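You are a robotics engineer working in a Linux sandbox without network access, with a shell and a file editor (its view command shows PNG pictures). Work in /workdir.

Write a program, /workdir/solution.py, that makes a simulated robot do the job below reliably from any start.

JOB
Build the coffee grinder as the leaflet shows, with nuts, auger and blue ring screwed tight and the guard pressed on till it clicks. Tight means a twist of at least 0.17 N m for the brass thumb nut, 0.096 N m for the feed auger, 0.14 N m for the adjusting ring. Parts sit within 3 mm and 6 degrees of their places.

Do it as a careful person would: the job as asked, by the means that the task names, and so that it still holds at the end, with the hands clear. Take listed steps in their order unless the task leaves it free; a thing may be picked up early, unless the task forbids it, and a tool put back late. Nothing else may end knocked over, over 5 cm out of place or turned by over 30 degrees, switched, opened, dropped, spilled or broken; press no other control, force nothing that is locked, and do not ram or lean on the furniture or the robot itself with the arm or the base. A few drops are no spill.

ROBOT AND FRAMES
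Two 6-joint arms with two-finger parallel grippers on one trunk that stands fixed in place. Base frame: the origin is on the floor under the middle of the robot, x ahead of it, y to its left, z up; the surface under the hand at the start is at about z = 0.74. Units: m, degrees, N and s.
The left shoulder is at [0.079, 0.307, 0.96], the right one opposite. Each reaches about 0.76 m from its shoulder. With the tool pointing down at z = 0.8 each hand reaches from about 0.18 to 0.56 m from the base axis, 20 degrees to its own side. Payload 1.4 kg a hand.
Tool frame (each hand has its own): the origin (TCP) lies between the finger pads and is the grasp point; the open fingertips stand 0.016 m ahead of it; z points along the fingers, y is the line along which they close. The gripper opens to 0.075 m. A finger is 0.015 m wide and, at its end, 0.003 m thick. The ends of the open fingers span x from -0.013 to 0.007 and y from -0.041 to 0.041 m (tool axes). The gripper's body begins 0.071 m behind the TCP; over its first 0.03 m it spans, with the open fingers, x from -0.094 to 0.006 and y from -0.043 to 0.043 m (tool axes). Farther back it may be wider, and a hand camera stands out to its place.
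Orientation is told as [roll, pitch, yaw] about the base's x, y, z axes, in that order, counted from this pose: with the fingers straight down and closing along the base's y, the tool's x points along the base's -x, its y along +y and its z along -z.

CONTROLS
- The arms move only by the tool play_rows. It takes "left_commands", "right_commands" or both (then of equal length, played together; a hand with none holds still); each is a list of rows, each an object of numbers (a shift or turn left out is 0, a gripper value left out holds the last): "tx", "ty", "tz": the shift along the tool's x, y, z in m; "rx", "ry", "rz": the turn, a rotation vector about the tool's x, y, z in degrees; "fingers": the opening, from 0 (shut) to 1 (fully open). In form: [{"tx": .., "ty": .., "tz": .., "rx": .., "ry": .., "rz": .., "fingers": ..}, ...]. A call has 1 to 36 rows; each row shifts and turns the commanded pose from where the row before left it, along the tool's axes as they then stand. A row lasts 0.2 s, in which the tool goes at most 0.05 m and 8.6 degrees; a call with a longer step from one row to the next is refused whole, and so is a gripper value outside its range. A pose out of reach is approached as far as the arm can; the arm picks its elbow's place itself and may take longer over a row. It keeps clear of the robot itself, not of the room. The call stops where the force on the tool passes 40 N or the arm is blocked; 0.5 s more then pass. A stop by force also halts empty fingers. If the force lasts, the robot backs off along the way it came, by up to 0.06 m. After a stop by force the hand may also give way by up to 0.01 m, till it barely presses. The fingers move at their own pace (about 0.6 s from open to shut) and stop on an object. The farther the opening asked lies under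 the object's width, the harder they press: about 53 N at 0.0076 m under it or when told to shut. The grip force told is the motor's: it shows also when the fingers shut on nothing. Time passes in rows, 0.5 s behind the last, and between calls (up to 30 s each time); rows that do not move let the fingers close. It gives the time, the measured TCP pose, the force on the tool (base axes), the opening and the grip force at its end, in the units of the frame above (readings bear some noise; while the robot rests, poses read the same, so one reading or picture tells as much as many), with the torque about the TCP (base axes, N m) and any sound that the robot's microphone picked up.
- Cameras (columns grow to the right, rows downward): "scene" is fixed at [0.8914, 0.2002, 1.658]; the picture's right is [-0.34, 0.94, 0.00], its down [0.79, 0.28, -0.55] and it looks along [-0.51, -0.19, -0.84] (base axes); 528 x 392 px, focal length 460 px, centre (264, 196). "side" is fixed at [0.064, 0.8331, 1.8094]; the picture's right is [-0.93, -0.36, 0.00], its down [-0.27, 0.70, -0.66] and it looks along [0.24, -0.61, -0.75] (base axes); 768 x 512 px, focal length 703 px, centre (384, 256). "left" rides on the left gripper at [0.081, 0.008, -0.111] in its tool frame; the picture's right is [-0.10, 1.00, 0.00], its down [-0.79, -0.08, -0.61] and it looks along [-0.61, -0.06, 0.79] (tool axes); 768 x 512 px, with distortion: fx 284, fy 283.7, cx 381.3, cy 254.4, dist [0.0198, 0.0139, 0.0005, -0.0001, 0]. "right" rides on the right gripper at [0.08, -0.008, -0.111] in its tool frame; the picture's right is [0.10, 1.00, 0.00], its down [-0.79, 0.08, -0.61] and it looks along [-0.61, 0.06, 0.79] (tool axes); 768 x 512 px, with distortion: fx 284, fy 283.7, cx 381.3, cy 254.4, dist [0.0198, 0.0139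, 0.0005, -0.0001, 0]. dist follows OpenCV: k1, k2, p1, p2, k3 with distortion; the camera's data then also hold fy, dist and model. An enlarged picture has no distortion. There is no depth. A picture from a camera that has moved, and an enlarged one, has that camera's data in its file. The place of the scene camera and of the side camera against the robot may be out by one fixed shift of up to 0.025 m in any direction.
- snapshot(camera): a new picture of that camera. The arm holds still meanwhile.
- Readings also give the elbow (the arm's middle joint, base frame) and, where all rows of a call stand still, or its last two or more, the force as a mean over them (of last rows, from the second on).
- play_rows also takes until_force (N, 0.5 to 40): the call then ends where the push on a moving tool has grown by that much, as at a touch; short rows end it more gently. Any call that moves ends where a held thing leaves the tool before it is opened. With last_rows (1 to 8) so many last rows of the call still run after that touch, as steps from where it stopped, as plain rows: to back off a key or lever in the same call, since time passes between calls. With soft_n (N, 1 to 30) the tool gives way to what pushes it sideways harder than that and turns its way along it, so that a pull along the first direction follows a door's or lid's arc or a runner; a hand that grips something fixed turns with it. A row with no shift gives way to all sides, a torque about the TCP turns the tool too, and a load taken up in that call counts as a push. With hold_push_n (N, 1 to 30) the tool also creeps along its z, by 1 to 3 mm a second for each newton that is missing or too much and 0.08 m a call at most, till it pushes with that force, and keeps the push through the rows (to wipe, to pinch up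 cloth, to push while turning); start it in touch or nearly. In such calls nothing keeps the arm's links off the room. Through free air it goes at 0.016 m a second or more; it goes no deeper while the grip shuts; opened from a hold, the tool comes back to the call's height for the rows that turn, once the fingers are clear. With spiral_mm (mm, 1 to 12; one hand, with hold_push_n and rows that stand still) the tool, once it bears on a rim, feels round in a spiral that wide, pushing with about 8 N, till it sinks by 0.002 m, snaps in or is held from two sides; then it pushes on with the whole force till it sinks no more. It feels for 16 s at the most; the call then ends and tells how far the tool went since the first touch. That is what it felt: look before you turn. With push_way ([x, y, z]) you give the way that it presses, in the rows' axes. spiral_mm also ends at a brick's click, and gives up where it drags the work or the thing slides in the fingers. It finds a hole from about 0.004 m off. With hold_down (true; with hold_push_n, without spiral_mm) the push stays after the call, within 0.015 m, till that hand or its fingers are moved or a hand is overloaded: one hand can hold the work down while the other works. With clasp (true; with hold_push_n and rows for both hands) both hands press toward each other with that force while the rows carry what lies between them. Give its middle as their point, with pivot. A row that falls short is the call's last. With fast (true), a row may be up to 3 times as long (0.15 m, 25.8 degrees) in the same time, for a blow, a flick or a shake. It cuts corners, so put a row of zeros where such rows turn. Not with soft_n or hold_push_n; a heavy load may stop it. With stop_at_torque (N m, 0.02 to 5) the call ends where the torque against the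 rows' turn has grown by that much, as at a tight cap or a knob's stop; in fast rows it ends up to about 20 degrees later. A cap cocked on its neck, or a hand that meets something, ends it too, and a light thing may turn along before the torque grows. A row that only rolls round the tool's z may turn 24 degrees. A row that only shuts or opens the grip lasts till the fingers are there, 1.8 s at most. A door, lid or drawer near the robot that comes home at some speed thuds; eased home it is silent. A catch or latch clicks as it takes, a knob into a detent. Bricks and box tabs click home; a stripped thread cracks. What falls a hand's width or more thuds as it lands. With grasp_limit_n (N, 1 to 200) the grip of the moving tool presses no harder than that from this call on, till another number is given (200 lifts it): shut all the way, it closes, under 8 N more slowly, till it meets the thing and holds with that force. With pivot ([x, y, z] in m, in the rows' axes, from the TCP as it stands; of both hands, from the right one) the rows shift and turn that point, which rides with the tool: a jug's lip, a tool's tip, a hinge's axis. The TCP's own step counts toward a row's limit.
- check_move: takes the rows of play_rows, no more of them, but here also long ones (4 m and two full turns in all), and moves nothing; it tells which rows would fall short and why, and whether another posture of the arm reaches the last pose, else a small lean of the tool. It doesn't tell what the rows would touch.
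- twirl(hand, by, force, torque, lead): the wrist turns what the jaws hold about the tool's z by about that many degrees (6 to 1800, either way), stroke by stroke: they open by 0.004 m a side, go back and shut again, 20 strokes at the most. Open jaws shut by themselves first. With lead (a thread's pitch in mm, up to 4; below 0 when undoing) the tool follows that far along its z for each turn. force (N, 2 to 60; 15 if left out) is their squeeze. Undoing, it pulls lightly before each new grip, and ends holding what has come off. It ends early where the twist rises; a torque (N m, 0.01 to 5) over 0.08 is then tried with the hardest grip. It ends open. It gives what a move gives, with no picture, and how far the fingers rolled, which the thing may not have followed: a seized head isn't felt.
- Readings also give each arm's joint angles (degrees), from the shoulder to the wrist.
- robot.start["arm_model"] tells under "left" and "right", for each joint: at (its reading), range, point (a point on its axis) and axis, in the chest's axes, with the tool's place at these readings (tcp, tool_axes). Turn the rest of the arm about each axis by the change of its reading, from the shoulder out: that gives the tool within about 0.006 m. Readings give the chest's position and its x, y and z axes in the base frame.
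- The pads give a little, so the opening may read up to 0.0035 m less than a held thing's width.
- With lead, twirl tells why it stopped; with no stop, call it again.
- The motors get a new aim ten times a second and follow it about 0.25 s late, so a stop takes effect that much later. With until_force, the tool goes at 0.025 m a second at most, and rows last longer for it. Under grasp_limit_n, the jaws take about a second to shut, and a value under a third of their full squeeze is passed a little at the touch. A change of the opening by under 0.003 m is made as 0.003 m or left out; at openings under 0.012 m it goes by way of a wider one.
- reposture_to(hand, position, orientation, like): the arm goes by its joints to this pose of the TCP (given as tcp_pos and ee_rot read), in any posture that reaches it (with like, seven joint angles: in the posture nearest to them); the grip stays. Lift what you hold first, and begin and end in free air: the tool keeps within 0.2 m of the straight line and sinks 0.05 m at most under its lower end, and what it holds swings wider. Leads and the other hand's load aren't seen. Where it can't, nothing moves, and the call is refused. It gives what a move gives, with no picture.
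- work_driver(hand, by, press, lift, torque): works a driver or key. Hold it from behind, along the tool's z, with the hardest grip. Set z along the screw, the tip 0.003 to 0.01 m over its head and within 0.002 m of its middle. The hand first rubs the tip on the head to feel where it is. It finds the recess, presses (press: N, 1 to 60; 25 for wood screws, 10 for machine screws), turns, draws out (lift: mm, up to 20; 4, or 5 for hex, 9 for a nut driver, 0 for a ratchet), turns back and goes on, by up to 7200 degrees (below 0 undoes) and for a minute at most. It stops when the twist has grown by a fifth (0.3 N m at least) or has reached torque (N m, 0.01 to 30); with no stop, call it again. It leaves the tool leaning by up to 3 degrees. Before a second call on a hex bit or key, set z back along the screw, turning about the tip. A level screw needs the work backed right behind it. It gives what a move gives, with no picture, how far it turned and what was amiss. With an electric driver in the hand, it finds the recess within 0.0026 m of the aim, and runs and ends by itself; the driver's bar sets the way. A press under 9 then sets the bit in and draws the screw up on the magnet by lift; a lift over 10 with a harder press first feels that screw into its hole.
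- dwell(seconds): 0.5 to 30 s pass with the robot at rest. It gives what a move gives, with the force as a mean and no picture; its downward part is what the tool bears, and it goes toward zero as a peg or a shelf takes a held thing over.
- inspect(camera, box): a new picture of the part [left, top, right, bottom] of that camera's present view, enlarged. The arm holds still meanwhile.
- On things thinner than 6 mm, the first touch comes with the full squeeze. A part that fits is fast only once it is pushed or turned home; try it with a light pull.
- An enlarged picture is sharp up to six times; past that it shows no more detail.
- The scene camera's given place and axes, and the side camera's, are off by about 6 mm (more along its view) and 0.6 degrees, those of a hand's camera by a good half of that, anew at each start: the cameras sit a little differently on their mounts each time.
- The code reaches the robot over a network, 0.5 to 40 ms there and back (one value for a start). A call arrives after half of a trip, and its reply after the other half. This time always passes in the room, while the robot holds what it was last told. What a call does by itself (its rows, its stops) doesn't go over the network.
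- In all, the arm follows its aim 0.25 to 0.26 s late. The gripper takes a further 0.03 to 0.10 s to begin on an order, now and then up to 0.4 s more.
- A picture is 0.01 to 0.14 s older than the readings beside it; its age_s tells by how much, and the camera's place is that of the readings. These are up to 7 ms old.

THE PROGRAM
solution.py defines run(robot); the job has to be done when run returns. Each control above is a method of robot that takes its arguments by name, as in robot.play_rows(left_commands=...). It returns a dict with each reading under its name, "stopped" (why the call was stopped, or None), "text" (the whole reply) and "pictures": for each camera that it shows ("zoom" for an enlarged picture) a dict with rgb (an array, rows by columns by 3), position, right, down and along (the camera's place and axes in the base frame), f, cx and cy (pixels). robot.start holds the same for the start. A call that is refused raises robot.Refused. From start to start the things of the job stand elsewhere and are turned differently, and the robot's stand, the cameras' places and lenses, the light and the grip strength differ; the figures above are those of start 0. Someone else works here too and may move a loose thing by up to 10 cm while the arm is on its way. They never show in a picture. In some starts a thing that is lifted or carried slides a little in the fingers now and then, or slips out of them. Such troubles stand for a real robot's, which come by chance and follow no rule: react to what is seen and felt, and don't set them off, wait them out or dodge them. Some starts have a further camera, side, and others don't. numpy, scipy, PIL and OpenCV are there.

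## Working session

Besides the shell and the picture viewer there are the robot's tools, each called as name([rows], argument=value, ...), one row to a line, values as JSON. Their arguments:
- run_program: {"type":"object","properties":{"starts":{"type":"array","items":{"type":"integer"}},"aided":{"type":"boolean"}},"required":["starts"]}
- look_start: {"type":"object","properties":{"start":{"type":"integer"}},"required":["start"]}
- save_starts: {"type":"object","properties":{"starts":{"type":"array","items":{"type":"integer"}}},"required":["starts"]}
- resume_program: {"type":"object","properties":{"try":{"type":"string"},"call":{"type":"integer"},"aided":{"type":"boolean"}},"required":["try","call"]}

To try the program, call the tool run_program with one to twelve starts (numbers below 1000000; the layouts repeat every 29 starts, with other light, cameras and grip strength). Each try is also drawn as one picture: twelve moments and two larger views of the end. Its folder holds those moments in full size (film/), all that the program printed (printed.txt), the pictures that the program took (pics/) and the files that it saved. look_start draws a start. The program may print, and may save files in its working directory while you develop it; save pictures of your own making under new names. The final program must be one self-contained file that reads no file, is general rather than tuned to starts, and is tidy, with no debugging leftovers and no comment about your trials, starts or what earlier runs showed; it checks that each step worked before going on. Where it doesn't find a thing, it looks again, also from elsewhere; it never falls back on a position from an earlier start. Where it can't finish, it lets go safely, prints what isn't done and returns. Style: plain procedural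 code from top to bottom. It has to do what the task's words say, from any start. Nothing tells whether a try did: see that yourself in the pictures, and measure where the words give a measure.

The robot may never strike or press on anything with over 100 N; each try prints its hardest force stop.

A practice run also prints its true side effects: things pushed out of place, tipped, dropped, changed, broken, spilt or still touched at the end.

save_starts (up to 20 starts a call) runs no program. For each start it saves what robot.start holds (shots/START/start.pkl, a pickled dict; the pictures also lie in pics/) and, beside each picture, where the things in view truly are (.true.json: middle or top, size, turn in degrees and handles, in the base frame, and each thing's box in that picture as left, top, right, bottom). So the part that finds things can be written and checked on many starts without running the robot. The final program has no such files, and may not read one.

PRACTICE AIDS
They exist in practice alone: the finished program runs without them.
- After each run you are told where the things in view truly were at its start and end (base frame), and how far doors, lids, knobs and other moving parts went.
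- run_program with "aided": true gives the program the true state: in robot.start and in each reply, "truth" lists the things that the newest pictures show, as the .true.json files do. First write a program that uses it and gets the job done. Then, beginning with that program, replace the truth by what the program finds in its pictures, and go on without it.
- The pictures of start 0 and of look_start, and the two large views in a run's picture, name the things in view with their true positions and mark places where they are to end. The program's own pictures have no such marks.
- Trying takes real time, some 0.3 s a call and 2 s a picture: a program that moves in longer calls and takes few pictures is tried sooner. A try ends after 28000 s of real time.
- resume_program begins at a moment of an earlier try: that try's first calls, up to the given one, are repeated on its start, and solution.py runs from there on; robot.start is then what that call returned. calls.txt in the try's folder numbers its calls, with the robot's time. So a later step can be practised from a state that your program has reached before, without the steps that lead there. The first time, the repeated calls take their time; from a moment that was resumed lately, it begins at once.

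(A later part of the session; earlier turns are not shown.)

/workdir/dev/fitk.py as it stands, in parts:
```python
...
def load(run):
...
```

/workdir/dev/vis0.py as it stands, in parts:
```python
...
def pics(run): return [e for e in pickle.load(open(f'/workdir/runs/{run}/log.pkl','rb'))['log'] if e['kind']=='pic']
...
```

View /workdir/pics/a.png

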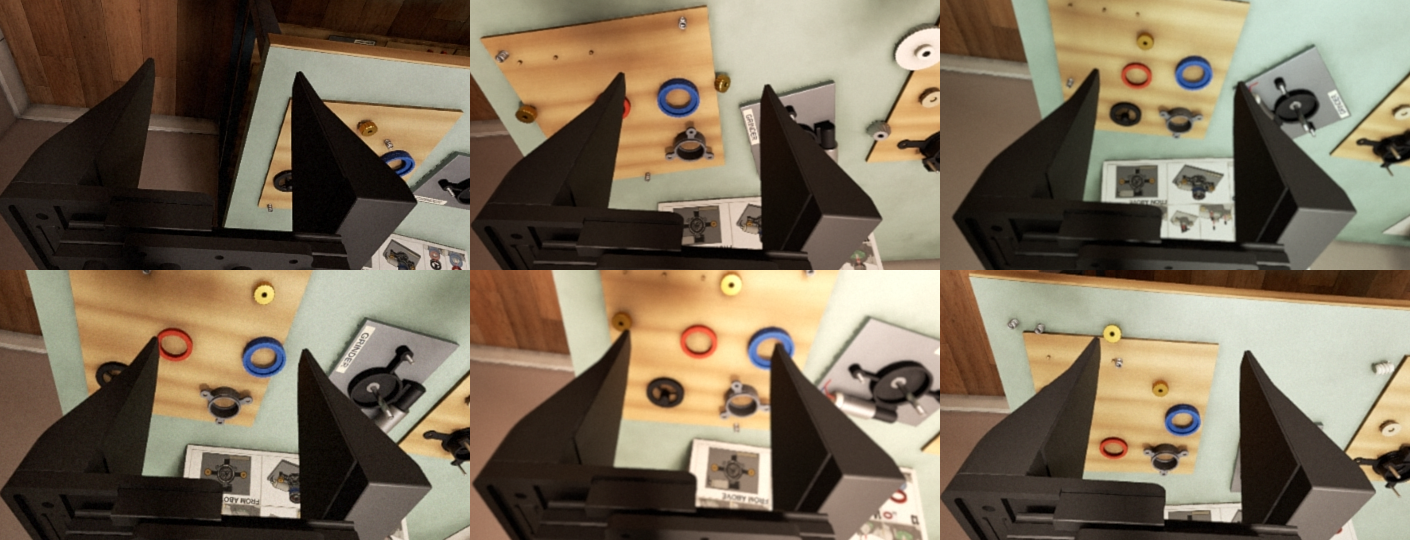

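```bash
cd /workdir; mkdir -p src; cat > src/00_head.py <<'EOF'
"""Builds the coffee grinder of the leaflet with two soft arms and their hand cameras."""
from types import SimpleNamespace as Record

import cv2
import numpy as np
from scipy.spatial.transform import Rotation

cv2.setNumThreads(1)

MM = 0.001
DEG = np.pi / 180
UP = np.array([0.0, 0.0, 1.0])
TABLE = 0.74
BOARD = 0.748

JOINTS = [0, 1, 3, 4, 5, 6]
TOOL_DOWN = np.diag([-1.0, 1.0, -1.0])
PLAY = np.array([0.14, 0.04, 0.02, 0.02, 0.07, 0.08]) * DEG
FRICTION = np.array([0.3, 0.8, 0.8, 0.55, 0.5, 0.5]) * DEG

job = Record()


class Failed(Exception):
    """A step did not work out."""

EOF
cat > src/10_geom.py <<'EOF'

# ---------------------------------------------------------------- geometry

def norm(v):
    return float(np.sqrt(np.dot(v, v)))


def unit(v):
    v = np.asarray(v, float)
    return v / np.maximum(np.sqrt((v * v).sum(-1, keepdims=True)), 1e-12)


def cross(a, b):
    a, b = np.asarray(a), np.asarray(b)
    return a[..., [1, 2, 0]] * b[..., [2, 0, 1]] - a[..., [2, 0, 1]] * b[..., [1, 2, 0]]


def turn(vector):
    return cv2.Rodrigues(np.asarray(vector, float))[0]


def turn_vector(matrix):
    return Rotation.from_matrix(matrix).as_rotvec()


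def wrap(angle, period=2 * np.pi):
    return (angle + period / 2) % period - period / 2


def angle_between(a, b):
    return float(np.arctan2(norm(cross(a, b)), np.dot(a, b)))


def heading(v):
    return float(np.arctan2(v[1], v[0]))


def level(angle):
    return np.array([np.cos(angle), np.sin(angle), 0.0])


def frame(rotation=None, origin=(0, 0, 0)):
    pose = np.eye(4)
    pose[:3, 3] = origin
    if rotation is not None:
        pose[:3, :3] = rotation
    return pose


def inverse(pose):
    return frame(pose[:3, :3].T, -pose[:3, :3].T @ pose[:3, 3])


def carried(pose, points):
    return np.asarray(points) @ pose[:3, :3].T + pose[:3, 3]


def shifted(pose, shift):
    return frame(pose[:3, :3], pose[:3, 3] + shift)


def turned(pose, vector, centre):
    rotation = turn(vector)
    return frame(rotation @ pose[:3, :3], centre + rotation @ (pose[:3, 3] - centre))


def swing(a, b):
    """The shortest turn that takes direction a to direction b."""
    return unit(cross(a, b)) * angle_between(a, b)


def between(a, b, share):
    rotation = a[:3, :3] @ turn(share * turn_vector(a[:3, :3].T @ b[:3, :3]))
    return frame(rotation, a[:3, 3] + share * (b[:3, 3] - a[:3, 3]))


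def tool_pose(position, yaw, lean=0.0, roll=0.0):
    """Fingers down, the camera looking along yaw; lean tips the fingers that way."""
    return frame(turn(UP * yaw) @ turn([0, -lean, 0]) @ turn([roll, 0, 0]) @ TOOL_DOWN, position)

EOF
cat > src/20_arm.py <<'EOF'

# ---------------------------------------------------------------- the arms' kinematics

def make_arm(name, start):
    model = start["arm_model"][name]
    chest = np.array([0.0, 0.0, round(start["chest position"][2], 2)])
    axes = Rotation.from_matrix(np.array(model["tool_axes"]).T).as_matrix()
    arm = Record(name=name, side=1 if name == "left" else -1, at=np.radians(model["at"])[JOINTS],
                 range=np.radians(model["range"])[JOINTS], points=np.array(model["point"])[JOINTS] + chest,
                 axes=unit(np.array(model["axis"])[JOINTS]), tool=frame(axes, model["tcp"] + chest),
                 offset=np.zeros(6), play=np.zeros(6), fingers=1.0, held=None)
    arm.told_mount = inverse(arm.tool) @ told_camera(start["pictures"][name])
    arm.mount = arm.told_mount.copy()
    arm.joints = arm.at.copy()
    arm.command = arm.tool.copy()
    arm.aim = arm.at.copy()
    return arm


def told_camera(picture):
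    axes = np.stack([picture["right"], picture["down"], picture["along"]], 1)
    return frame(Rotation.from_matrix(axes).as_matrix(), picture["position"])


def chain(arm, joints):
    """The tool's pose, and each joint's point and axis."""
    rotation, shift = np.eye(3), np.zeros(3)
    points, axes = np.empty((6, 3)), np.empty((6, 3))
    for k in range(6):
        points[k], axes[k] = rotation @ arm.points[k] + shift, rotation @ arm.axes[k]
        rotation = rotation @ turn(arm.axes[k] * (joints[k] - arm.at[k]))
        shift = points[k] - rotation @ arm.points[k]
    return frame(rotation, shift) @ arm.tool, points, axes


def jacobian(point, points, axes):
    return np.vstack([cross(axes, point - points).T, axes.T])


def pose_error(goal, pose):
    rotation = cv2.Rodrigues(goal[:3, :3] @ pose[:3, :3].T)[0][:, 0]
    return np.concatenate([goal[:3, 3] - pose[:3, 3], rotation])


def joints_for(arm, goal, seed):
    """The joint angles near seed that give the pose, or None."""
    joints, weight = seed.copy(), np.array([1, 1, 1, 0.2, 0.2, 0.2])
    for _ in range(25):
        pose, points, axes = chain(arm, joints)
        error = pose_error(goal, pose) * weight
        if norm(error) < 1e-5:
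            return joints
        slope = jacobian(pose[:3, 3], points, axes) * weight[:, None]
        step = np.linalg.solve(slope.T @ slope + 1e-6 * np.eye(6), slope.T @ error)
        joints += step * min(1.0, 0.5 / np.abs(step).max())
    return None


def track_joints(arm, told, angles, turn_noise):
    """Merges the read pose and the read joint angles, and follows the play in the gears."""
    pose, points, axes = chain(arm, angles)
    weight = 1 / np.array([0.1 * MM] * 3 + [turn_noise] * 3 + [0.05 * DEG] * 6)
    slope = np.vstack([jacobian(pose[:3, 3], points, axes), np.eye(6)]) * weight[:, None]
    error = np.concatenate([pose_error(told, pose), np.zeros(6)]) * weight
    joints = angles + np.linalg.lstsq(slope, error, rcond=None)[0]
    arm.play = np.clip(arm.play + joints - arm.joints, -PLAY, PLAY)
    arm.joints = joints


def true_joints(arm):
    return arm.joints - arm.play + arm.offset


def hand_pose(arm):
    return chain(arm, true_joints(arm))[0]

EOF
cat > src/40_calib.py <<'EOF'

# ---------------------------------------------------------------- finding the arms' true geometry

def hand_mask(view):
    """The part of a whole picture that the open gripper covers."""
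    outline = [(305, 195), (330, 205), (330, 330), (435, 330), (435, 205), (460, 195), (625, 345),
               (560, 512), (205, 512), (140, 345)]
    return cv2.fillPoly(np.zeros(view.rgb.shape[:2], np.uint8), [np.array(outline)], 255)


def features(view):
    grey = cv2.createCLAHE(1.5, (4, 3)).apply(cv2.cvtColor(view.rgb, cv2.COLOR_RGB2GRAY))
    finder = cv2.SIFT_create(1300, contrastThreshold=0.025, enable_precise_upscale=True)
    keys, traits = finder.detectAndCompute(grey, 255 - hand_mask(view))
    return unit(camera_rays(view, [key.pt for key in keys])), np.sqrt(traits / traits.sum(1, keepdims=True))


def matched_rays(views):
    """For pairs of pictures, the rays (in camera axes) of the details that both show."""
    found = [features(view) for view in views]
    pairs = []
    for i, (rays_i, traits_i) in enumerate(found):
        for j, (rays_j, traits_j) in enumerate(found[:i]):
            alike = traits_i @ traits_j.T
            best, rows = alike.argmax(1), np.arange(len(alike))
            first = alike[rows, best]
            mutual = alike.argmax(0)[best] == rows
            alike[rows, best] = 0
            good = mutual & (1 - first < 0.6 * (1 - alike.max(1)))
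            if good.sum() >= 8:
                pairs.append((i, j, rays_i[good], rays_j[best[good]]))
    return pairs


def calibrate(arms, views):
    """Finds the joints' zero errors and the cameras' seats that make the pictures agree."""
    pairs = matched_rays(views)
    spread = np.array([1.5 * DEG] * 3 + [4 * DEG] * 3 + [4 * MM] * 3 + [0.25 * DEG] * 3)
    spread = np.concatenate([spread] * len(arms) + [np.full(6 * len(views), 0.06 * DEG)])
    state = np.zeros(len(spread))
    for slack in (30, 30, 20, 12, 8, 5, 3, 2, 1.5, 1, 0.7, 0.7, 0.5, 0.5, 0.5):
        cameras, slopes, columns = [], [], []
        for k, arm in enumerate(arms):
            arm.offset, shift, twist = np.split(state[12 * k:12 * k + 12], [6, 9])
            arm.mount = frame(turn(twist) @ arm.told_mount[:3, :3], arm.told_mount[:3, 3] + shift)
        for k, view in enumerate(views):
            own = np.arange(6) + 12 * len(arms) + 6 * k
            pose, points, axes = chain(view.arm, view.joints + view.arm.offset + state[own])
            view.hand, view.pose = pose, pose @ view.arm.mount
            by_joint = jacobian(view.pose[:3, 3], points, axes)
            cameras.append(view.pose)
            slopes.append(np.hstack([by_joint, np.kron(np.eye(2), pose[:3, :3]), by_joint]))
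            columns.append(np.concatenate([np.arange(12) + 12 * arms.index(view.arm), own]))
        normal, pull, agree = np.diag(spread ** -2.0), -state / spread ** 2, 0
        for i, j, rays_i, rays_j in pairs:
            a, b = rays_i @ cameras[i][:3, :3].T, rays_j @ cameras[j][:3, :3].T
            gap = cameras[j][:3, 3] - cameras[i][:3, 3]
            across, side_a, side_b = cross(a, b), cross(b, gap), cross(gap, a)
            scale = views[i].f / np.sqrt((side_a ** 2).sum(1) + (side_b ** 2).sum(1))
            error = across @ gap * scale
            ahead = ((side_a * across).sum(1) < 0) & ((side_b * across).sum(1) < 0)
            weight = ahead / (1 + (error / slack) ** 2) ** 2 / slack ** 2
            weight *= min(1.0, 60 / len(error))
            slope = np.hstack([np.hstack([-across, cross(a, side_a)]) @ slopes[i],
                               np.hstack([across, cross(b, side_b)]) @ slopes[j]]) * scale[:, None]
            both = np.concatenate([columns[i], columns[j]])
            np.add.at(normal, (both[:, None], both), slope.T * weight @ slope)
            np.add.at(pull, both, -slope.T @ (weight * error))
            agree += np.sum(ahead & (np.abs(error) < 1))
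        state = state + np.linalg.solve(normal, pull)
    doubt = np.sqrt(np.diag(np.linalg.inv(normal)))[:12 * len(arms)]
    return agree, doubt

EOF
cat > src/30_cam.py <<'EOF'

# ---------------------------------------------------------------- pictures

def make_view(arm, picture):
    track_joints(arm, told_camera(picture) @ inverse(arm.told_mount), arm.joints, 0.015 * DEG)
    hand = hand_pose(arm)
    return Record(arm=arm, rgb=picture["rgb"], f=picture["f"], fy=picture.get("fy", picture["f"]),
                  cx=picture["cx"], cy=picture["cy"], dist=np.array(picture.get("dist", np.zeros(5)), float),
                  joints=arm.joints - arm.play, hand=hand, pose=hand @ arm.mount)


def camera_rays(view, pixels):
    lens = np.array([[view.f, 0, view.cx], [0, view.fy, view.cy], [0, 0, 1]])
    flat = cv2.undistortPoints(np.array(pixels, float).reshape(-1, 1, 2), lens, view.dist)[:, 0]
    return np.hstack([flat, np.ones((len(flat), 1))])


def pixels_of(view, points):
    local = (np.asarray(points) - view.pose[:3, 3]) @ view.pose[:3, :3]
    depth = np.maximum(local[..., 2], 1e-3)
    x, y = local[..., 0] / depth, local[..., 1] / depth
    if view.dist.any():
        k1, k2, p1, p2 = view.dist[:4]
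        r = np.minimum(x * x + y * y, 4.0)
        gain = 1 + r * (k1 + r * k2)
        x, y = x * gain + 2 * p1 * x * y + p2 * (r + 2 * x * x), y * gain + p1 * (r + 2 * y * y) + 2 * p2 * x * y
    return np.stack([view.cx + view.f * x, view.cy + view.fy * y], -1)

EOF
cat > dev/build.py <<'EOF'
import sys,glob
src=''.join(open(f).read() for f in sorted(glob.glob('/workdir/src/*.py')))
open('/workdir/dev/sol.py','w').write(src)
if len(sys.argv)>1:
    extra=''.join('\n'+open('/workdir/dev/'+a).read() for a in sys.argv[1:] if a!='final')
    open('/workdir/solution.py','w').write(src.rstrip('\n')+'\n'+extra)
EOF
cat > dev/t_cal.py <<'EOF'
import sys,time; sys.path.insert(0,'/workdir/dev')
from vis0 import pics,pickle
from sol import *
np.set_printoptions(precision=2,suppress=True,linewidth=170)
for s in (0,8,23):
    L=pics(f'007_start{s}');start=pickle.load(open(f'/workdir/shots/{s}/start.pkl','rb'))
    arms=[make_arm(h,start) for h in ('right','left')];V=[]
    for e in L:
        a=arms[e['h']=='left'];h=a.name
        track_joints(a,frame(Rotation.from_euler('xyz',e['r'][h+'_ee_rot'],degrees=True).as_matrix()@TOOL_DOWN,e['r'][h+'_tcp_pos']),np.radians(e['r'][h+'_joint angles'])[JOINTS],0.04*DEG)
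        V.append(make_view(a,e['pic']))
    ref=None
    for sub in (range(60),list(range(0,8))+list(range(30,38)),list(range(8,16))+list(range(38,46)),list(range(16,24))+list(range(46,54))):
        t=time.time();ag,d=calibrate(arms,[V[i] for i in sub])
        print(s,len(sub),ag,round(time.time()-t,1))
        for a in arms: print('  ',a.offset/DEG,(a.mount-a.told_mount)[:3,3]/MM,turn_vector(a.mount[:3,:3]@a.told_mount[:3,:3].T)/DEG)
    print('  doubt',d[:12]/np.array([DEG]*6+[MM]*3+[DEG]*3))
EOF
python3 dev/build.py; OMP_NUM_THREADS=1 python3 dev/t_cal.py
```

```text
0 60 30 28.4
   [ 0.88 -0.19 -0.19 -4.86 -2.98  3.77] [-2.71  0.17  1.48] [ 0.02 -0.07  0.01]
   [ 0.34 -0.03  0.11 -2.52  0.26 -0.51] [ 1.18  0.15 -0.16] [-0.03 -0.1   0.  ]
0 16 6 4.2
   [ 0.02 -0.25 -0.19 -1.39 -0.8   0.15] [-0.02  0.1   0.05] [-0.01 -0.   -0.  ]
   [ 0.03  0.19  0.1   0.51 -0.45 -2.53] [ 0.48 -0.49 -0.12] [ 0.02 -0.01  0.01]
0 16 6 4.1
   [ 0.63  0.29  0.44  0.47 -0.22  2.08] [0.91 0.74 0.39] [ 0. -0.  0.]
   [-0.85  0.09 -0.4  -1.6   0.1  -4.46] [-0.38 -0.78 -0.49] [ 0.01 -0.04  0.02]
0 16 5 4.0
   [ 1.11  0.14  0.16 -1.12 -0.3  -1.27] [1.03 0.06 0.41] [-0.01 -0.01 -0.01]
   [ 0.2  -0.04 -0.37 -0.77 -1.57  0.73] [-0.83  0.25  0.06] [ 0.01  0.   -0.01]
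  doubt [0.89 1.47 1.47 2.92 3.56 3.61 3.79 3.98 3.95 0.25 0.25 0.25]
8 60 24 25.8
   [ 1.94 -0.62  0.61 -3.42 -1.27 -1.03] [-0.32  2.99  1.26] [-0.02 -0.07 -0.03]
   [-0.72  0.02 -0.7   0.78  1.28  1.58] [ 0.89 -2.25 -1.19] [ 0.07 -0.11  0.01]
8 16 7 3.9
   [ 0.15  0.18 -0.53 -5.21 -1.33  0.95] [-0.56  0.79  0.36] [ 0.01 -0.02 -0.  ]
   [-0.37 -0.55 -0.15  0.45 -0.82  2.14] [ 0.07  0.22 -0.39] [ 0.01  0.01 -0.01]
8 16 4 4.0
   [ 0.4   0.05  0.01 -0.22  0.46 -1.18] [ 0.25  0.6  -0.01] [ 0.    0.01 -0.01]
   [-0.03 -0.08 -0.26 -1.23 -0.11  0.4 ] [-0.31 -0.   -0.01] [ 0. -0. -0.]
8 16 5 4.3
   [-0.12  0.12  0.14 -0.36  1.42  0.49] [0.22 0.22 0.2 ] [ 0.01  0.   -0.  ]
   [-0.48 -0.2  -0.32 -0.92 -0.13  2.76] [-0.25  0.19 -0.19] [ 0.   -0.   -0.01]
  doubt [1.43 1.43 1.36 2.71 2.36 2.26 3.97 3.99 3.98 0.25 0.25 0.25]
23 60 29 22.6
   [ 0.23  0.36  0.24 -0.44 -2.81  2.98] [ 2.26 -1.97 -0.27] [ 0.02 -0.03  0.03]
   [-1.69  0.72  0.25 -0.5  -4.07  1.15] [-3.09 -0.98  1.66] [-0.01 -0.07  0.  ]
23 16 4 3.3
   [-0.14 -0.21 -0.1  -1.95  0.24 -0.04] [ 0.2  -0.27  0.23] [ 0.   -0.01  0.  ]
   [-0.24 -0.19 -0.26 -0.44 -3.21  1.38] [-0.11 -0.14 -0.33] [ 0.01 -0.01 -0.  ]
23 16 4 3.5
   [ 0.02 -0.06  0.21  1.7  -0.35  0.48] [ 0.05  0.04 -0.13] [-0.    0.01  0.  ]
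   [-0.21  0.04 -0.13 -1.36  0.62  0.89] [-0.05  0.15  0.14] [-0.  0. -0.]
23 16 8 3.4
   [ 0.56  0.53  0.28 -1.43  1.45  1.  ] [0.78 0.32 0.73] [-0. -0.  0.]
   [-0.48 -0.5  -0.69 -1.45 -1.22  1.1 ] [-0.91 -0.36 -0.58] [ 0. -0. -0.]
  doubt [1.16 1.21 1.32 2.11 0.73 1.   3.9  3.83 3.87 0.25 0.25 0.25]
```

```bash
cd /workdir; sed -i 's/((side_b \* across).sum(1) < 0)/((side_b * across).sum(1) > 0)/' src/40_calib.py; python3 dev/build.py; OMP_NUM_THREADS=1 python3 dev/t_cal.py
```

```text
0 60 124340 28.0
   [ 1.72 -0.82  1.39 -7.19 -2.32  4.44] [ 0.93  0.03 -3.25] [0.66 0.52 0.02]
   [-2.23  1.23 -0.28  0.4   1.29 -1.78] [-4.87  3.02 -1.07] [-0.26  0.44 -0.02]
0 16 7645 4.2
   [ 1.97  0.02  0.54 -6.77 -1.79  4.26] [ 1.63  0.51 -2.77] [0.26 0.32 0.01]
   [-2.63  0.95 -0.05  0.15  1.37 -1.86] [-2.94  3.38  0.56] [-0.15  0.32 -0.02]
0 16 8121 4.1
   [ 1.98  1.23 -1.07 -6.65 -2.07  4.06] [ 0.89 -0.53 -6.75] [0.3  0.22 0.02]
   [-3.03  1.01 -0.39  0.39  1.7  -2.29] [-5.11  3.49 -1.41] [-0.2   0.4  -0.02]
0 16 9728 4.1
   [ 1.74  0.69 -0.83 -6.09 -1.8   4.46] [ 0.7   1.29 -5.95] [0.16 0.29 0.01]
   [-2.61  1.19 -0.71  0.51  1.7  -2.11] [-3.63  3.53 -1.62] [-0.19  0.2  -0.02]
  doubt [0.17 0.26 0.33 0.28 0.14 0.29 0.81 0.77 1.36 0.1  0.08 0.25]
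8 60 82972 25.3
   [ 0.58  0.64  0.17 -0.42  1.86 -2.55] [ 1.24 -1.17 -5.65] [-0.14  0.1  -0.  ]
   [-0.05  0.83 -0.34 -0.03 -0.86 -0.24] [-2.72 -1.03  4.36] [-0.45 -0.32  0.01]
8 16 5091 4.0
   [ 0.5   0.83  0.09 -0.32  1.62 -2.45] [ 1.07 -0.57 -5.47] [-0.1   0.07 -0.01]
   [-0.05  0.99 -0.34  0.   -0.96 -0.27] [-2.89 -0.33  4.54] [-0.31 -0.28  0.  ]
8 16 5371 3.9
   [ 0.65  0.53  0.05 -0.18  1.86 -2.46] [ 2.45 -1.06 -4.73] [-0.12  0.11 -0.  ]
   [ 0.06  0.72 -0.24  0.03 -0.82 -0.16] [-2.48 -1.06  3.76] [-0.43 -0.32  0.01]
8 16 5671 4.1
   [ 0.52  0.75  0.37 -0.72  1.87 -2.58] [ 2.25 -1.46 -5.24] [-0.2   0.09  0.  ]
   [-0.2   1.01 -0.09 -0.38 -0.94 -0.39] [-1.63 -0.47  3.9 ] [-0.37 -0.34  0.  ]
  doubt [0.12 0.2  0.22 0.19 0.1  0.26 0.68 0.64 1.2  0.07 0.06 0.25]
23 60 56549 32.2
   [ 0.62  0.79  0.17  2.02  1.33 -2.51] [4.93 0.54 4.09] [-0.08  0.01 -0.02]
   [-0.12  0.96 -0.08  2.77 -0.37 -0.21] [-0.33  1.23 -5.13] [-0.    0.   -0.01]
23 16 4284 4.6
   [ 0.54  0.55 -0.1   2.38  1.44 -2.75] [4.69 0.85 4.8 ] [-0.03  0.11 -0.02]
   [-0.11  0.96 -0.3   2.94 -0.36 -0.05] [-1.15  1.13 -6.21] [-0.01 -0.02 -0.01]
23 16 3936 4.2
   [ 0.55  0.76  0.15  2.08  1.17 -2.59] [4.73 0.42 3.25] [-0.17 -0.05 -0.02]
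   [-0.14  1.05 -0.33  3.06 -0.36 -0.2 ] [-0.18  0.97 -5.47] [-0.   -0.03 -0.01]
23 16 3473 3.6
   [ 0.88  0.68  0.36  1.93  1.43 -2.37] [4.31 0.21 1.88] [ 0.01  0.08 -0.01]
   [-0.23  0.45  0.19  2.74 -0.51 -0.26] [ 0.35  1.15 -4.78] [-0.16 -0.05 -0.01]
  doubt [0.1  0.24 0.29 0.26 0.11 0.27 0.64 0.63 1.09 0.07 0.07 0.25]
```

```bash
cd /workdir; cat > src/25_move.py <<'EOF'

# ---------------------------------------------------------------- moving

def take_readings(reply):
    for arm in job.arms:
        axes = Rotation.from_euler("xyz", reply[arm.name + "_ee_rot"], degrees=True).as_matrix() @ TOOL_DOWN
        arm.told = frame(axes, reply[arm.name + "_tcp_pos"])
        track_joints(arm, arm.told, np.radians(reply[arm.name + "_joint angles"])[JOINTS], 0.04 * DEG)
        arm.opening = reply[arm.name + "_opening"]
        arm.grip = reply[arm.name + "_grip_force"]
        arm.force = np.array(reply[arm.name + "_wrist_force"])
        arm.torque = np.array(reply[arm.name + "_torque"])
    job.reply = reply


def send(arm, aims, fingers=None, **options):
    """Plays motor aims as rows. Returns False if the robot did not play them all."""
    rows, pose = [], arm.command
    for aim in aims:
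        goal = chain(arm, aim)[0]
        step = inverse(pose) @ goal
        count = int(max(norm(step[:3, 3]) / 0.048, norm(turn_vector(step[:3, :3])) / (8.4 * DEG))) + 1
        for later in [between(pose, goal, k / count) for k in range(1, count + 1)]:
            step, pose = inverse(pose) @ later, later
            values = np.concatenate([step[:3, 3], turn_vector(step[:3, :3]) / DEG])
            rows.append(dict(zip(("tx", "ty", "tz", "rx", "ry", "rz"), values.tolist())))
    if fingers is not None:
        rows[0]["fingers"] = arm.fingers = float(np.clip(fingers, 0, 1))
    for first in range(0, len(rows), 36):
        reply = job.robot.play_rows(**{arm.name + "_commands": rows[first:first + 36]}, **options)
        take_readings(reply)
        if reply["stopped"] or "out of reach" in reply["text"]:
            arm.command, arm.aim = chain(arm, arm.joints)[0], arm.joints.copy()
            return False
    arm.command, arm.aim = pose, aims[-1].copy()
    return True


def reach_margin(arm, joints):
    """How far the true joints are from the nearest end of their range."""
    read = joints - arm.offset
    room = np.minimum(np.minimum(read, joints) - arm.range[:, 0], arm.range[:, 1] - np.maximum(read, joints))
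    room[2] -= 18 * DEG
    return room.min()


def posture_for(arm, goal):
    """The true joint angles for a pose, or None where the arm does not get there."""
    wrist = carried(goal, carried(inverse(arm.tool), arm.points[4]))
    out = wrist - arm.points[0]
    if np.hypot(out[0], out[1]) > 0.6:
        return None
    spin = wrap(heading(-goal[:3, 0]) - heading(out))
    seed = np.array([heading(out) * arm.axes[0][2], 30 * DEG, 90 * DEG, 55 * DEG, 90 * DEG,
                     -spin * np.sign(arm.axes[5][2]) * -1])
    joints = joints_for(arm, goal, seed)
    return joints if joints is not None and reach_margin(arm, joints) > 2.5 * DEG else None


def eased(count):
    share = np.arange(1, count + 1) / count
    return share * share * (3 - 2 * share)


def sweep(arm, joints, fingers=None):
    """A free move, straight in the joints, to true joint angles."""
    start, goal = arm.aim, joints - arm.offset
    poses = [chain(arm, start + share * (goal - start))[0] for share in np.linspace(0, 1, 7)]
    steps = [inverse(a) @ b for a, b in zip(poses, poses[1:])]
    count = max(sum(norm(step[:3, 3]) for step in steps) / 0.028,
                sum(norm(turn_vector(step[:3, :3])) for step in steps) / (5.5 * DEG))
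    return send(arm, [start + share * (goal - start) for share in eased(int(count) + 2)] + [goal], fingers)

EOF
cat >> src/30_cam.py <<'EOF'

def look(arm):
    return make_view(arm, job.robot.snapshot(camera=arm.name)["pictures"][arm.name])


def look_at(arm, points, border=12):
    """An enlarged picture that holds the given points."""
    pixels = pixels_of(Record(**{**vars(arm.lens), "pose": hand_pose(arm) @ arm.mount}), points)
    low, high = pixels.min(0) - border, pixels.max(0) + border
    half = np.array([1.5, 1.0]) * np.clip(np.max((high - low) / [3.0, 2.0]), 43, 255)
    middle = np.clip((low + high) / 2, half, [768, 512] - half)
    box = np.rint(np.concatenate([middle - half, middle + half])).astype(int).tolist()
    return make_view(arm, job.robot.inspect(camera=arm.name, box=box)["pictures"]["zoom"])

EOF
cat > dev/devkit.py <<'EOF'
import pickle, time, sys, os, glob, json
np.set_printoptions(precision=2,suppress=True,linewidth=170)
def start_number(robot):
    best=None
    for s in range(29):
        d=json.load(open(f'/workdir/dev/starts.json'))[str(s)]
        e=norm(np.array(d[0])-robot.start['left_tcp_pos'])+norm(np.array(d[1])-robot.start['right_tcp_pos'])
        if best is None or e<best[0]: best=(e,s)
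    return best[1]
def truth_of(s):
    seen={}
    for f in glob.glob(f'/workdir/shots/{s}/pics/*.true.json'):
        for t in json.load(open(f))['things']: seen[(t['name'],tuple(t['centre']))]=t
    return list(seen.values())
LOG=[]
def keep(view,tag,**kw):
    d={k:v for k,v in vars(view).items() if k!='arm'}
    d['rgb']=cv2.imencode('.png',view.rgb)[1]; d.update(tag=tag,name=view.arm.name,opening=view.arm.opening,**kw)
    LOG.append(d); return view
def dump():
    pickle.dump(dict(log=LOG,arms=[{k:v for k,v in vars(a).items() if k!='lens'} for a in job.arms]),open('log.pkl','wb'))
def begin(robot):
    job.robot=robot; job.arms=[make_arm(h,robot.start) for h in ('right','left')]
    take_readings(robot.start)
    for a in job.arms:
        a.lens=make_view(a,robot.start['pictures'][a.name])
def go(arm,pose,fingers=None):
    q=posture_for(arm,pose)
    if q is None: print('unreachable',pose[:3,3]); return False
    if not sweep(arm,q,fingers): print('!!',job.reply['stopped'],[l for l in job.reply['text'].split('\n') if 'reach' in l])
    return True
SURVEY=[(0.33,0.42,0.93,25,0,0),(0.43,0.40,0.93,-20,8,12),(0.30,0.33,0.92,-60,-12,0),(0.36,0.27,0.95,55,0,-12),(0.27,0.22,0.92,0,-15,0),(0.44,0.2,0.95,20,20,10),(0.38,0.1,0.93,-70,0,-10),(0.36,0.0,0.94,-10,10,0)]
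def survey():
    views=[keep(a.lens,'cal') for a in job.arms]
    for a in job.arms:
        go(a,tool_pose([0.25,a.side*0.42,0.95],0))
    for a in job.arms:
        for x,y,z,yaw,lean,roll in SURVEY:
            if go(a,tool_pose([x,a.side*y,z],a.side*yaw*DEG,lean*DEG,a.side*roll*DEG)): views.append(keep(look(a),'cal'))
        go(a,tool_pose([0.25,a.side*0.42,0.95],0))
    t=time.time();ag,d=calibrate(job.arms,views)
    for a in job.arms: print('cal',ag,a.offset/DEG,(a.mount-a.told_mount)[:3,3]/MM,turn_vector(a.mount[:3,:3]@a.told_mount[:3,:3].T)/DEG)
    print('doubt',d[:12]/np.array([DEG]*6+[MM]*3+[DEG]*3),time.time()-t)
    return views
EOF
python3 - <<'EOF'
import pickle,json
json.dump({s:[pickle.load(open(f'/workdir/shots/{s}/start.pkl','rb'))[k] for k in ('left_tcp_pos','right_tcp_pos')] for s in range(29)},open('/workdir/dev/starts.json','w'))
EOF
cat > dev/x1.py <<'EOF'
def camera_at(arm,point,yaw,tilt,dist,lean):
    """camera looks at the point along yaw, tilt from vertical"""
    d=level(yaw)*np.sin(tilt)-UP*np.cos(tilt)
    T=tool_pose([0,0,0],yaw,lean)
    return shifted(T,point-d*dist-T[:3,:3]@arm.mount[:3,3])
def closeups(things):
    for t in things:
        c=np.array(t['centre']);arm=job.arms[int(c[1]>0)];r=max(t['size'][:2])/2
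        y0=heading(c-arm.points[0])
        n=0
        for yaw,tilt,dist,lean in [(0,2,0.17,-15),(70,30,0.19,0),(-70,30,0.19,0),(0,52,0.17,25),(50,55,0.17,25),(-50,55,0.17,25),(0,30,0.2,10),(0,15,0.2,0)]:
            T=camera_at(arm,c,y0+yaw*DEG,tilt*DEG,dist*(1.25 if r>0.07 else 1),lean*DEG)
            low=0.835 if r>0.07 else 0.80
            if T[2,3]<low: T=camera_at(arm,c,y0+yaw*DEG,tilt*DEG,dist+(low-T[2,3])/np.cos(tilt*DEG),lean*DEG)
            if posture_for(arm,T) is None or n>=6: continue
            n+=1
            go(arm,T)
            pts=c+np.array([[r,0,0],[-r,0,0],[0,r,0],[0,-r,0],[0,0,t['size'][2]/2]])
            keep(look_at(arm,pts,6),t['name'],truth=t)
            if r>0.07:
                keep(look_at(arm,c+(pts-c)*0.35,6),t['name'],truth=t)
        print(t['name'],n)
        go(arm,tool_pose([0.33,arm.side*0.3,0.93],0))
def run(robot):
    s=start_number(robot);begin(robot);print('start',s)
    tr=truth_of(s)
    if s==0:
        arm=job.arms[0];rec=[]
        def do(aims):
            send(arm,aims);rec.append((arm.aim.copy(),arm.joints.copy(),arm.force,arm.torque))
        for T in (tool_pose([0.40,-0.1,0.84],30*DEG),tool_pose([0.5,-0.2,0.84],70*DEG)):
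            go(arm,T);q0=arm.aim.copy()
            for x in list(np.arange(0,2.1,.2))+list(np.arange(1.8,-2.1,-.2))+list(np.arange(-1.8,2.1,.2)):
                do([q0+x*DEG*np.array([.5,1,-1,1,1,1])])
            for x in (0,2,0,2,-2,2,-1,1,-1,1):
                a=arm.aim.copy();b=q0+x*DEG*np.array([.5,1,-1,1,1,1])
                do([a+(b-a)*k for k in eased(3)]);do([b])
        pickle.dump(rec,open('fr.pkl','wb'))
    elif s==8:
        survey()
        for arm in job.arms:
            go(arm,tool_pose([0.33,arm.side*0.05,0.84],0,-25*DEG))
            for f in (1,0.7,0.4,0.15,0):
                send(arm,[arm.aim]*5,fingers=f)
                keep(look(arm),'fingers')
                keep(make_view(arm,robot.inspect(camera=arm.name,box=[260,180,500,340])['pictures']['zoom']),'fingers')
            go(arm,tool_pose([0.25,arm.side*0.42,0.95],0),fingers=1)
    else:
        survey()
        pick={23:['grinder base','drive gear','grinding chamber'],26:['felt washer','paddle wheel','cone burr','ring burr','feed auger'],20:['burr carrier','hopper gasket','adjusting ring'],13:['short spring','brass thumb nut']}[s]
        th=[t for t in tr if t['name'] in pick]
        if s==20: th.append(dict(name='finger guard',centre=[0.516,-0.306,0.76],size=[0.09,0.09,0.024]))
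        if s==13: th=th[1:]
        closeups(th)
    dump()
EOF
python3 dev/build.py devkit.py x1.py; python3 - <<'EOF'
import sys; sys.path.insert(0,'/workdir/dev')
from sol import *
import pickle
exec(open('/workdir/dev/devkit.py').read())
st=pickle.load(open('/workdir/shots/0/start.pkl','rb'))
for h in ('right','left'):
    a=make_arm(h,st)
    for x,y,z,yaw,lean,roll in SURVEY:
        q=posture_for(a,tool_pose([x,a.side*y,z],a.side*yaw*DEG,lean*DEG,a.side*roll*DEG))
        print(h,yaw,None if q is None else q/DEG)
EOF
```

```text
right 25 [-24.1   15.62  98.17  66.21  90.     0.89]
right -20 [ -9.09  21.47  90.57  55.17  96.64 -28.99]
right -60 [  7.59   6.55 114.59  66.25  99.49 -51.8 ]
right 55 [ -4.98   3.64 108.73  58.39  82.33  50.64]
right 0 [ 15.14  14.02 107.09  73.39  86.13  14.65]
right 20 [ 19.36  25.73  79.36  65.69 110.36  39.47]
right -70 [ 32.57  38.82  64.58  82.72  82.08 -37.85]
right -10 [43.91 35.53 66.02 70.13 95.56 33.5 ]
left 25 [-24.09  15.61  98.2   66.2   90.     0.91]
left -20 [ -9.07  21.47  90.58  55.16  96.63 -28.98]
left -60 [  7.6    6.54 114.62  66.23  99.48 -51.78]
left 55 [ -4.98   3.63 108.76  58.37  82.32  50.65]
left 0 [ 15.15  14.01 107.12  73.38  86.12  14.66]
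left 20 [ 19.36  25.72  79.39  65.67 110.35  39.47]
left -70 [ 32.59  38.8   64.6   82.72  82.07 -37.84]
left -10 [43.91 35.52 66.04 70.12 95.55 33.51]
```

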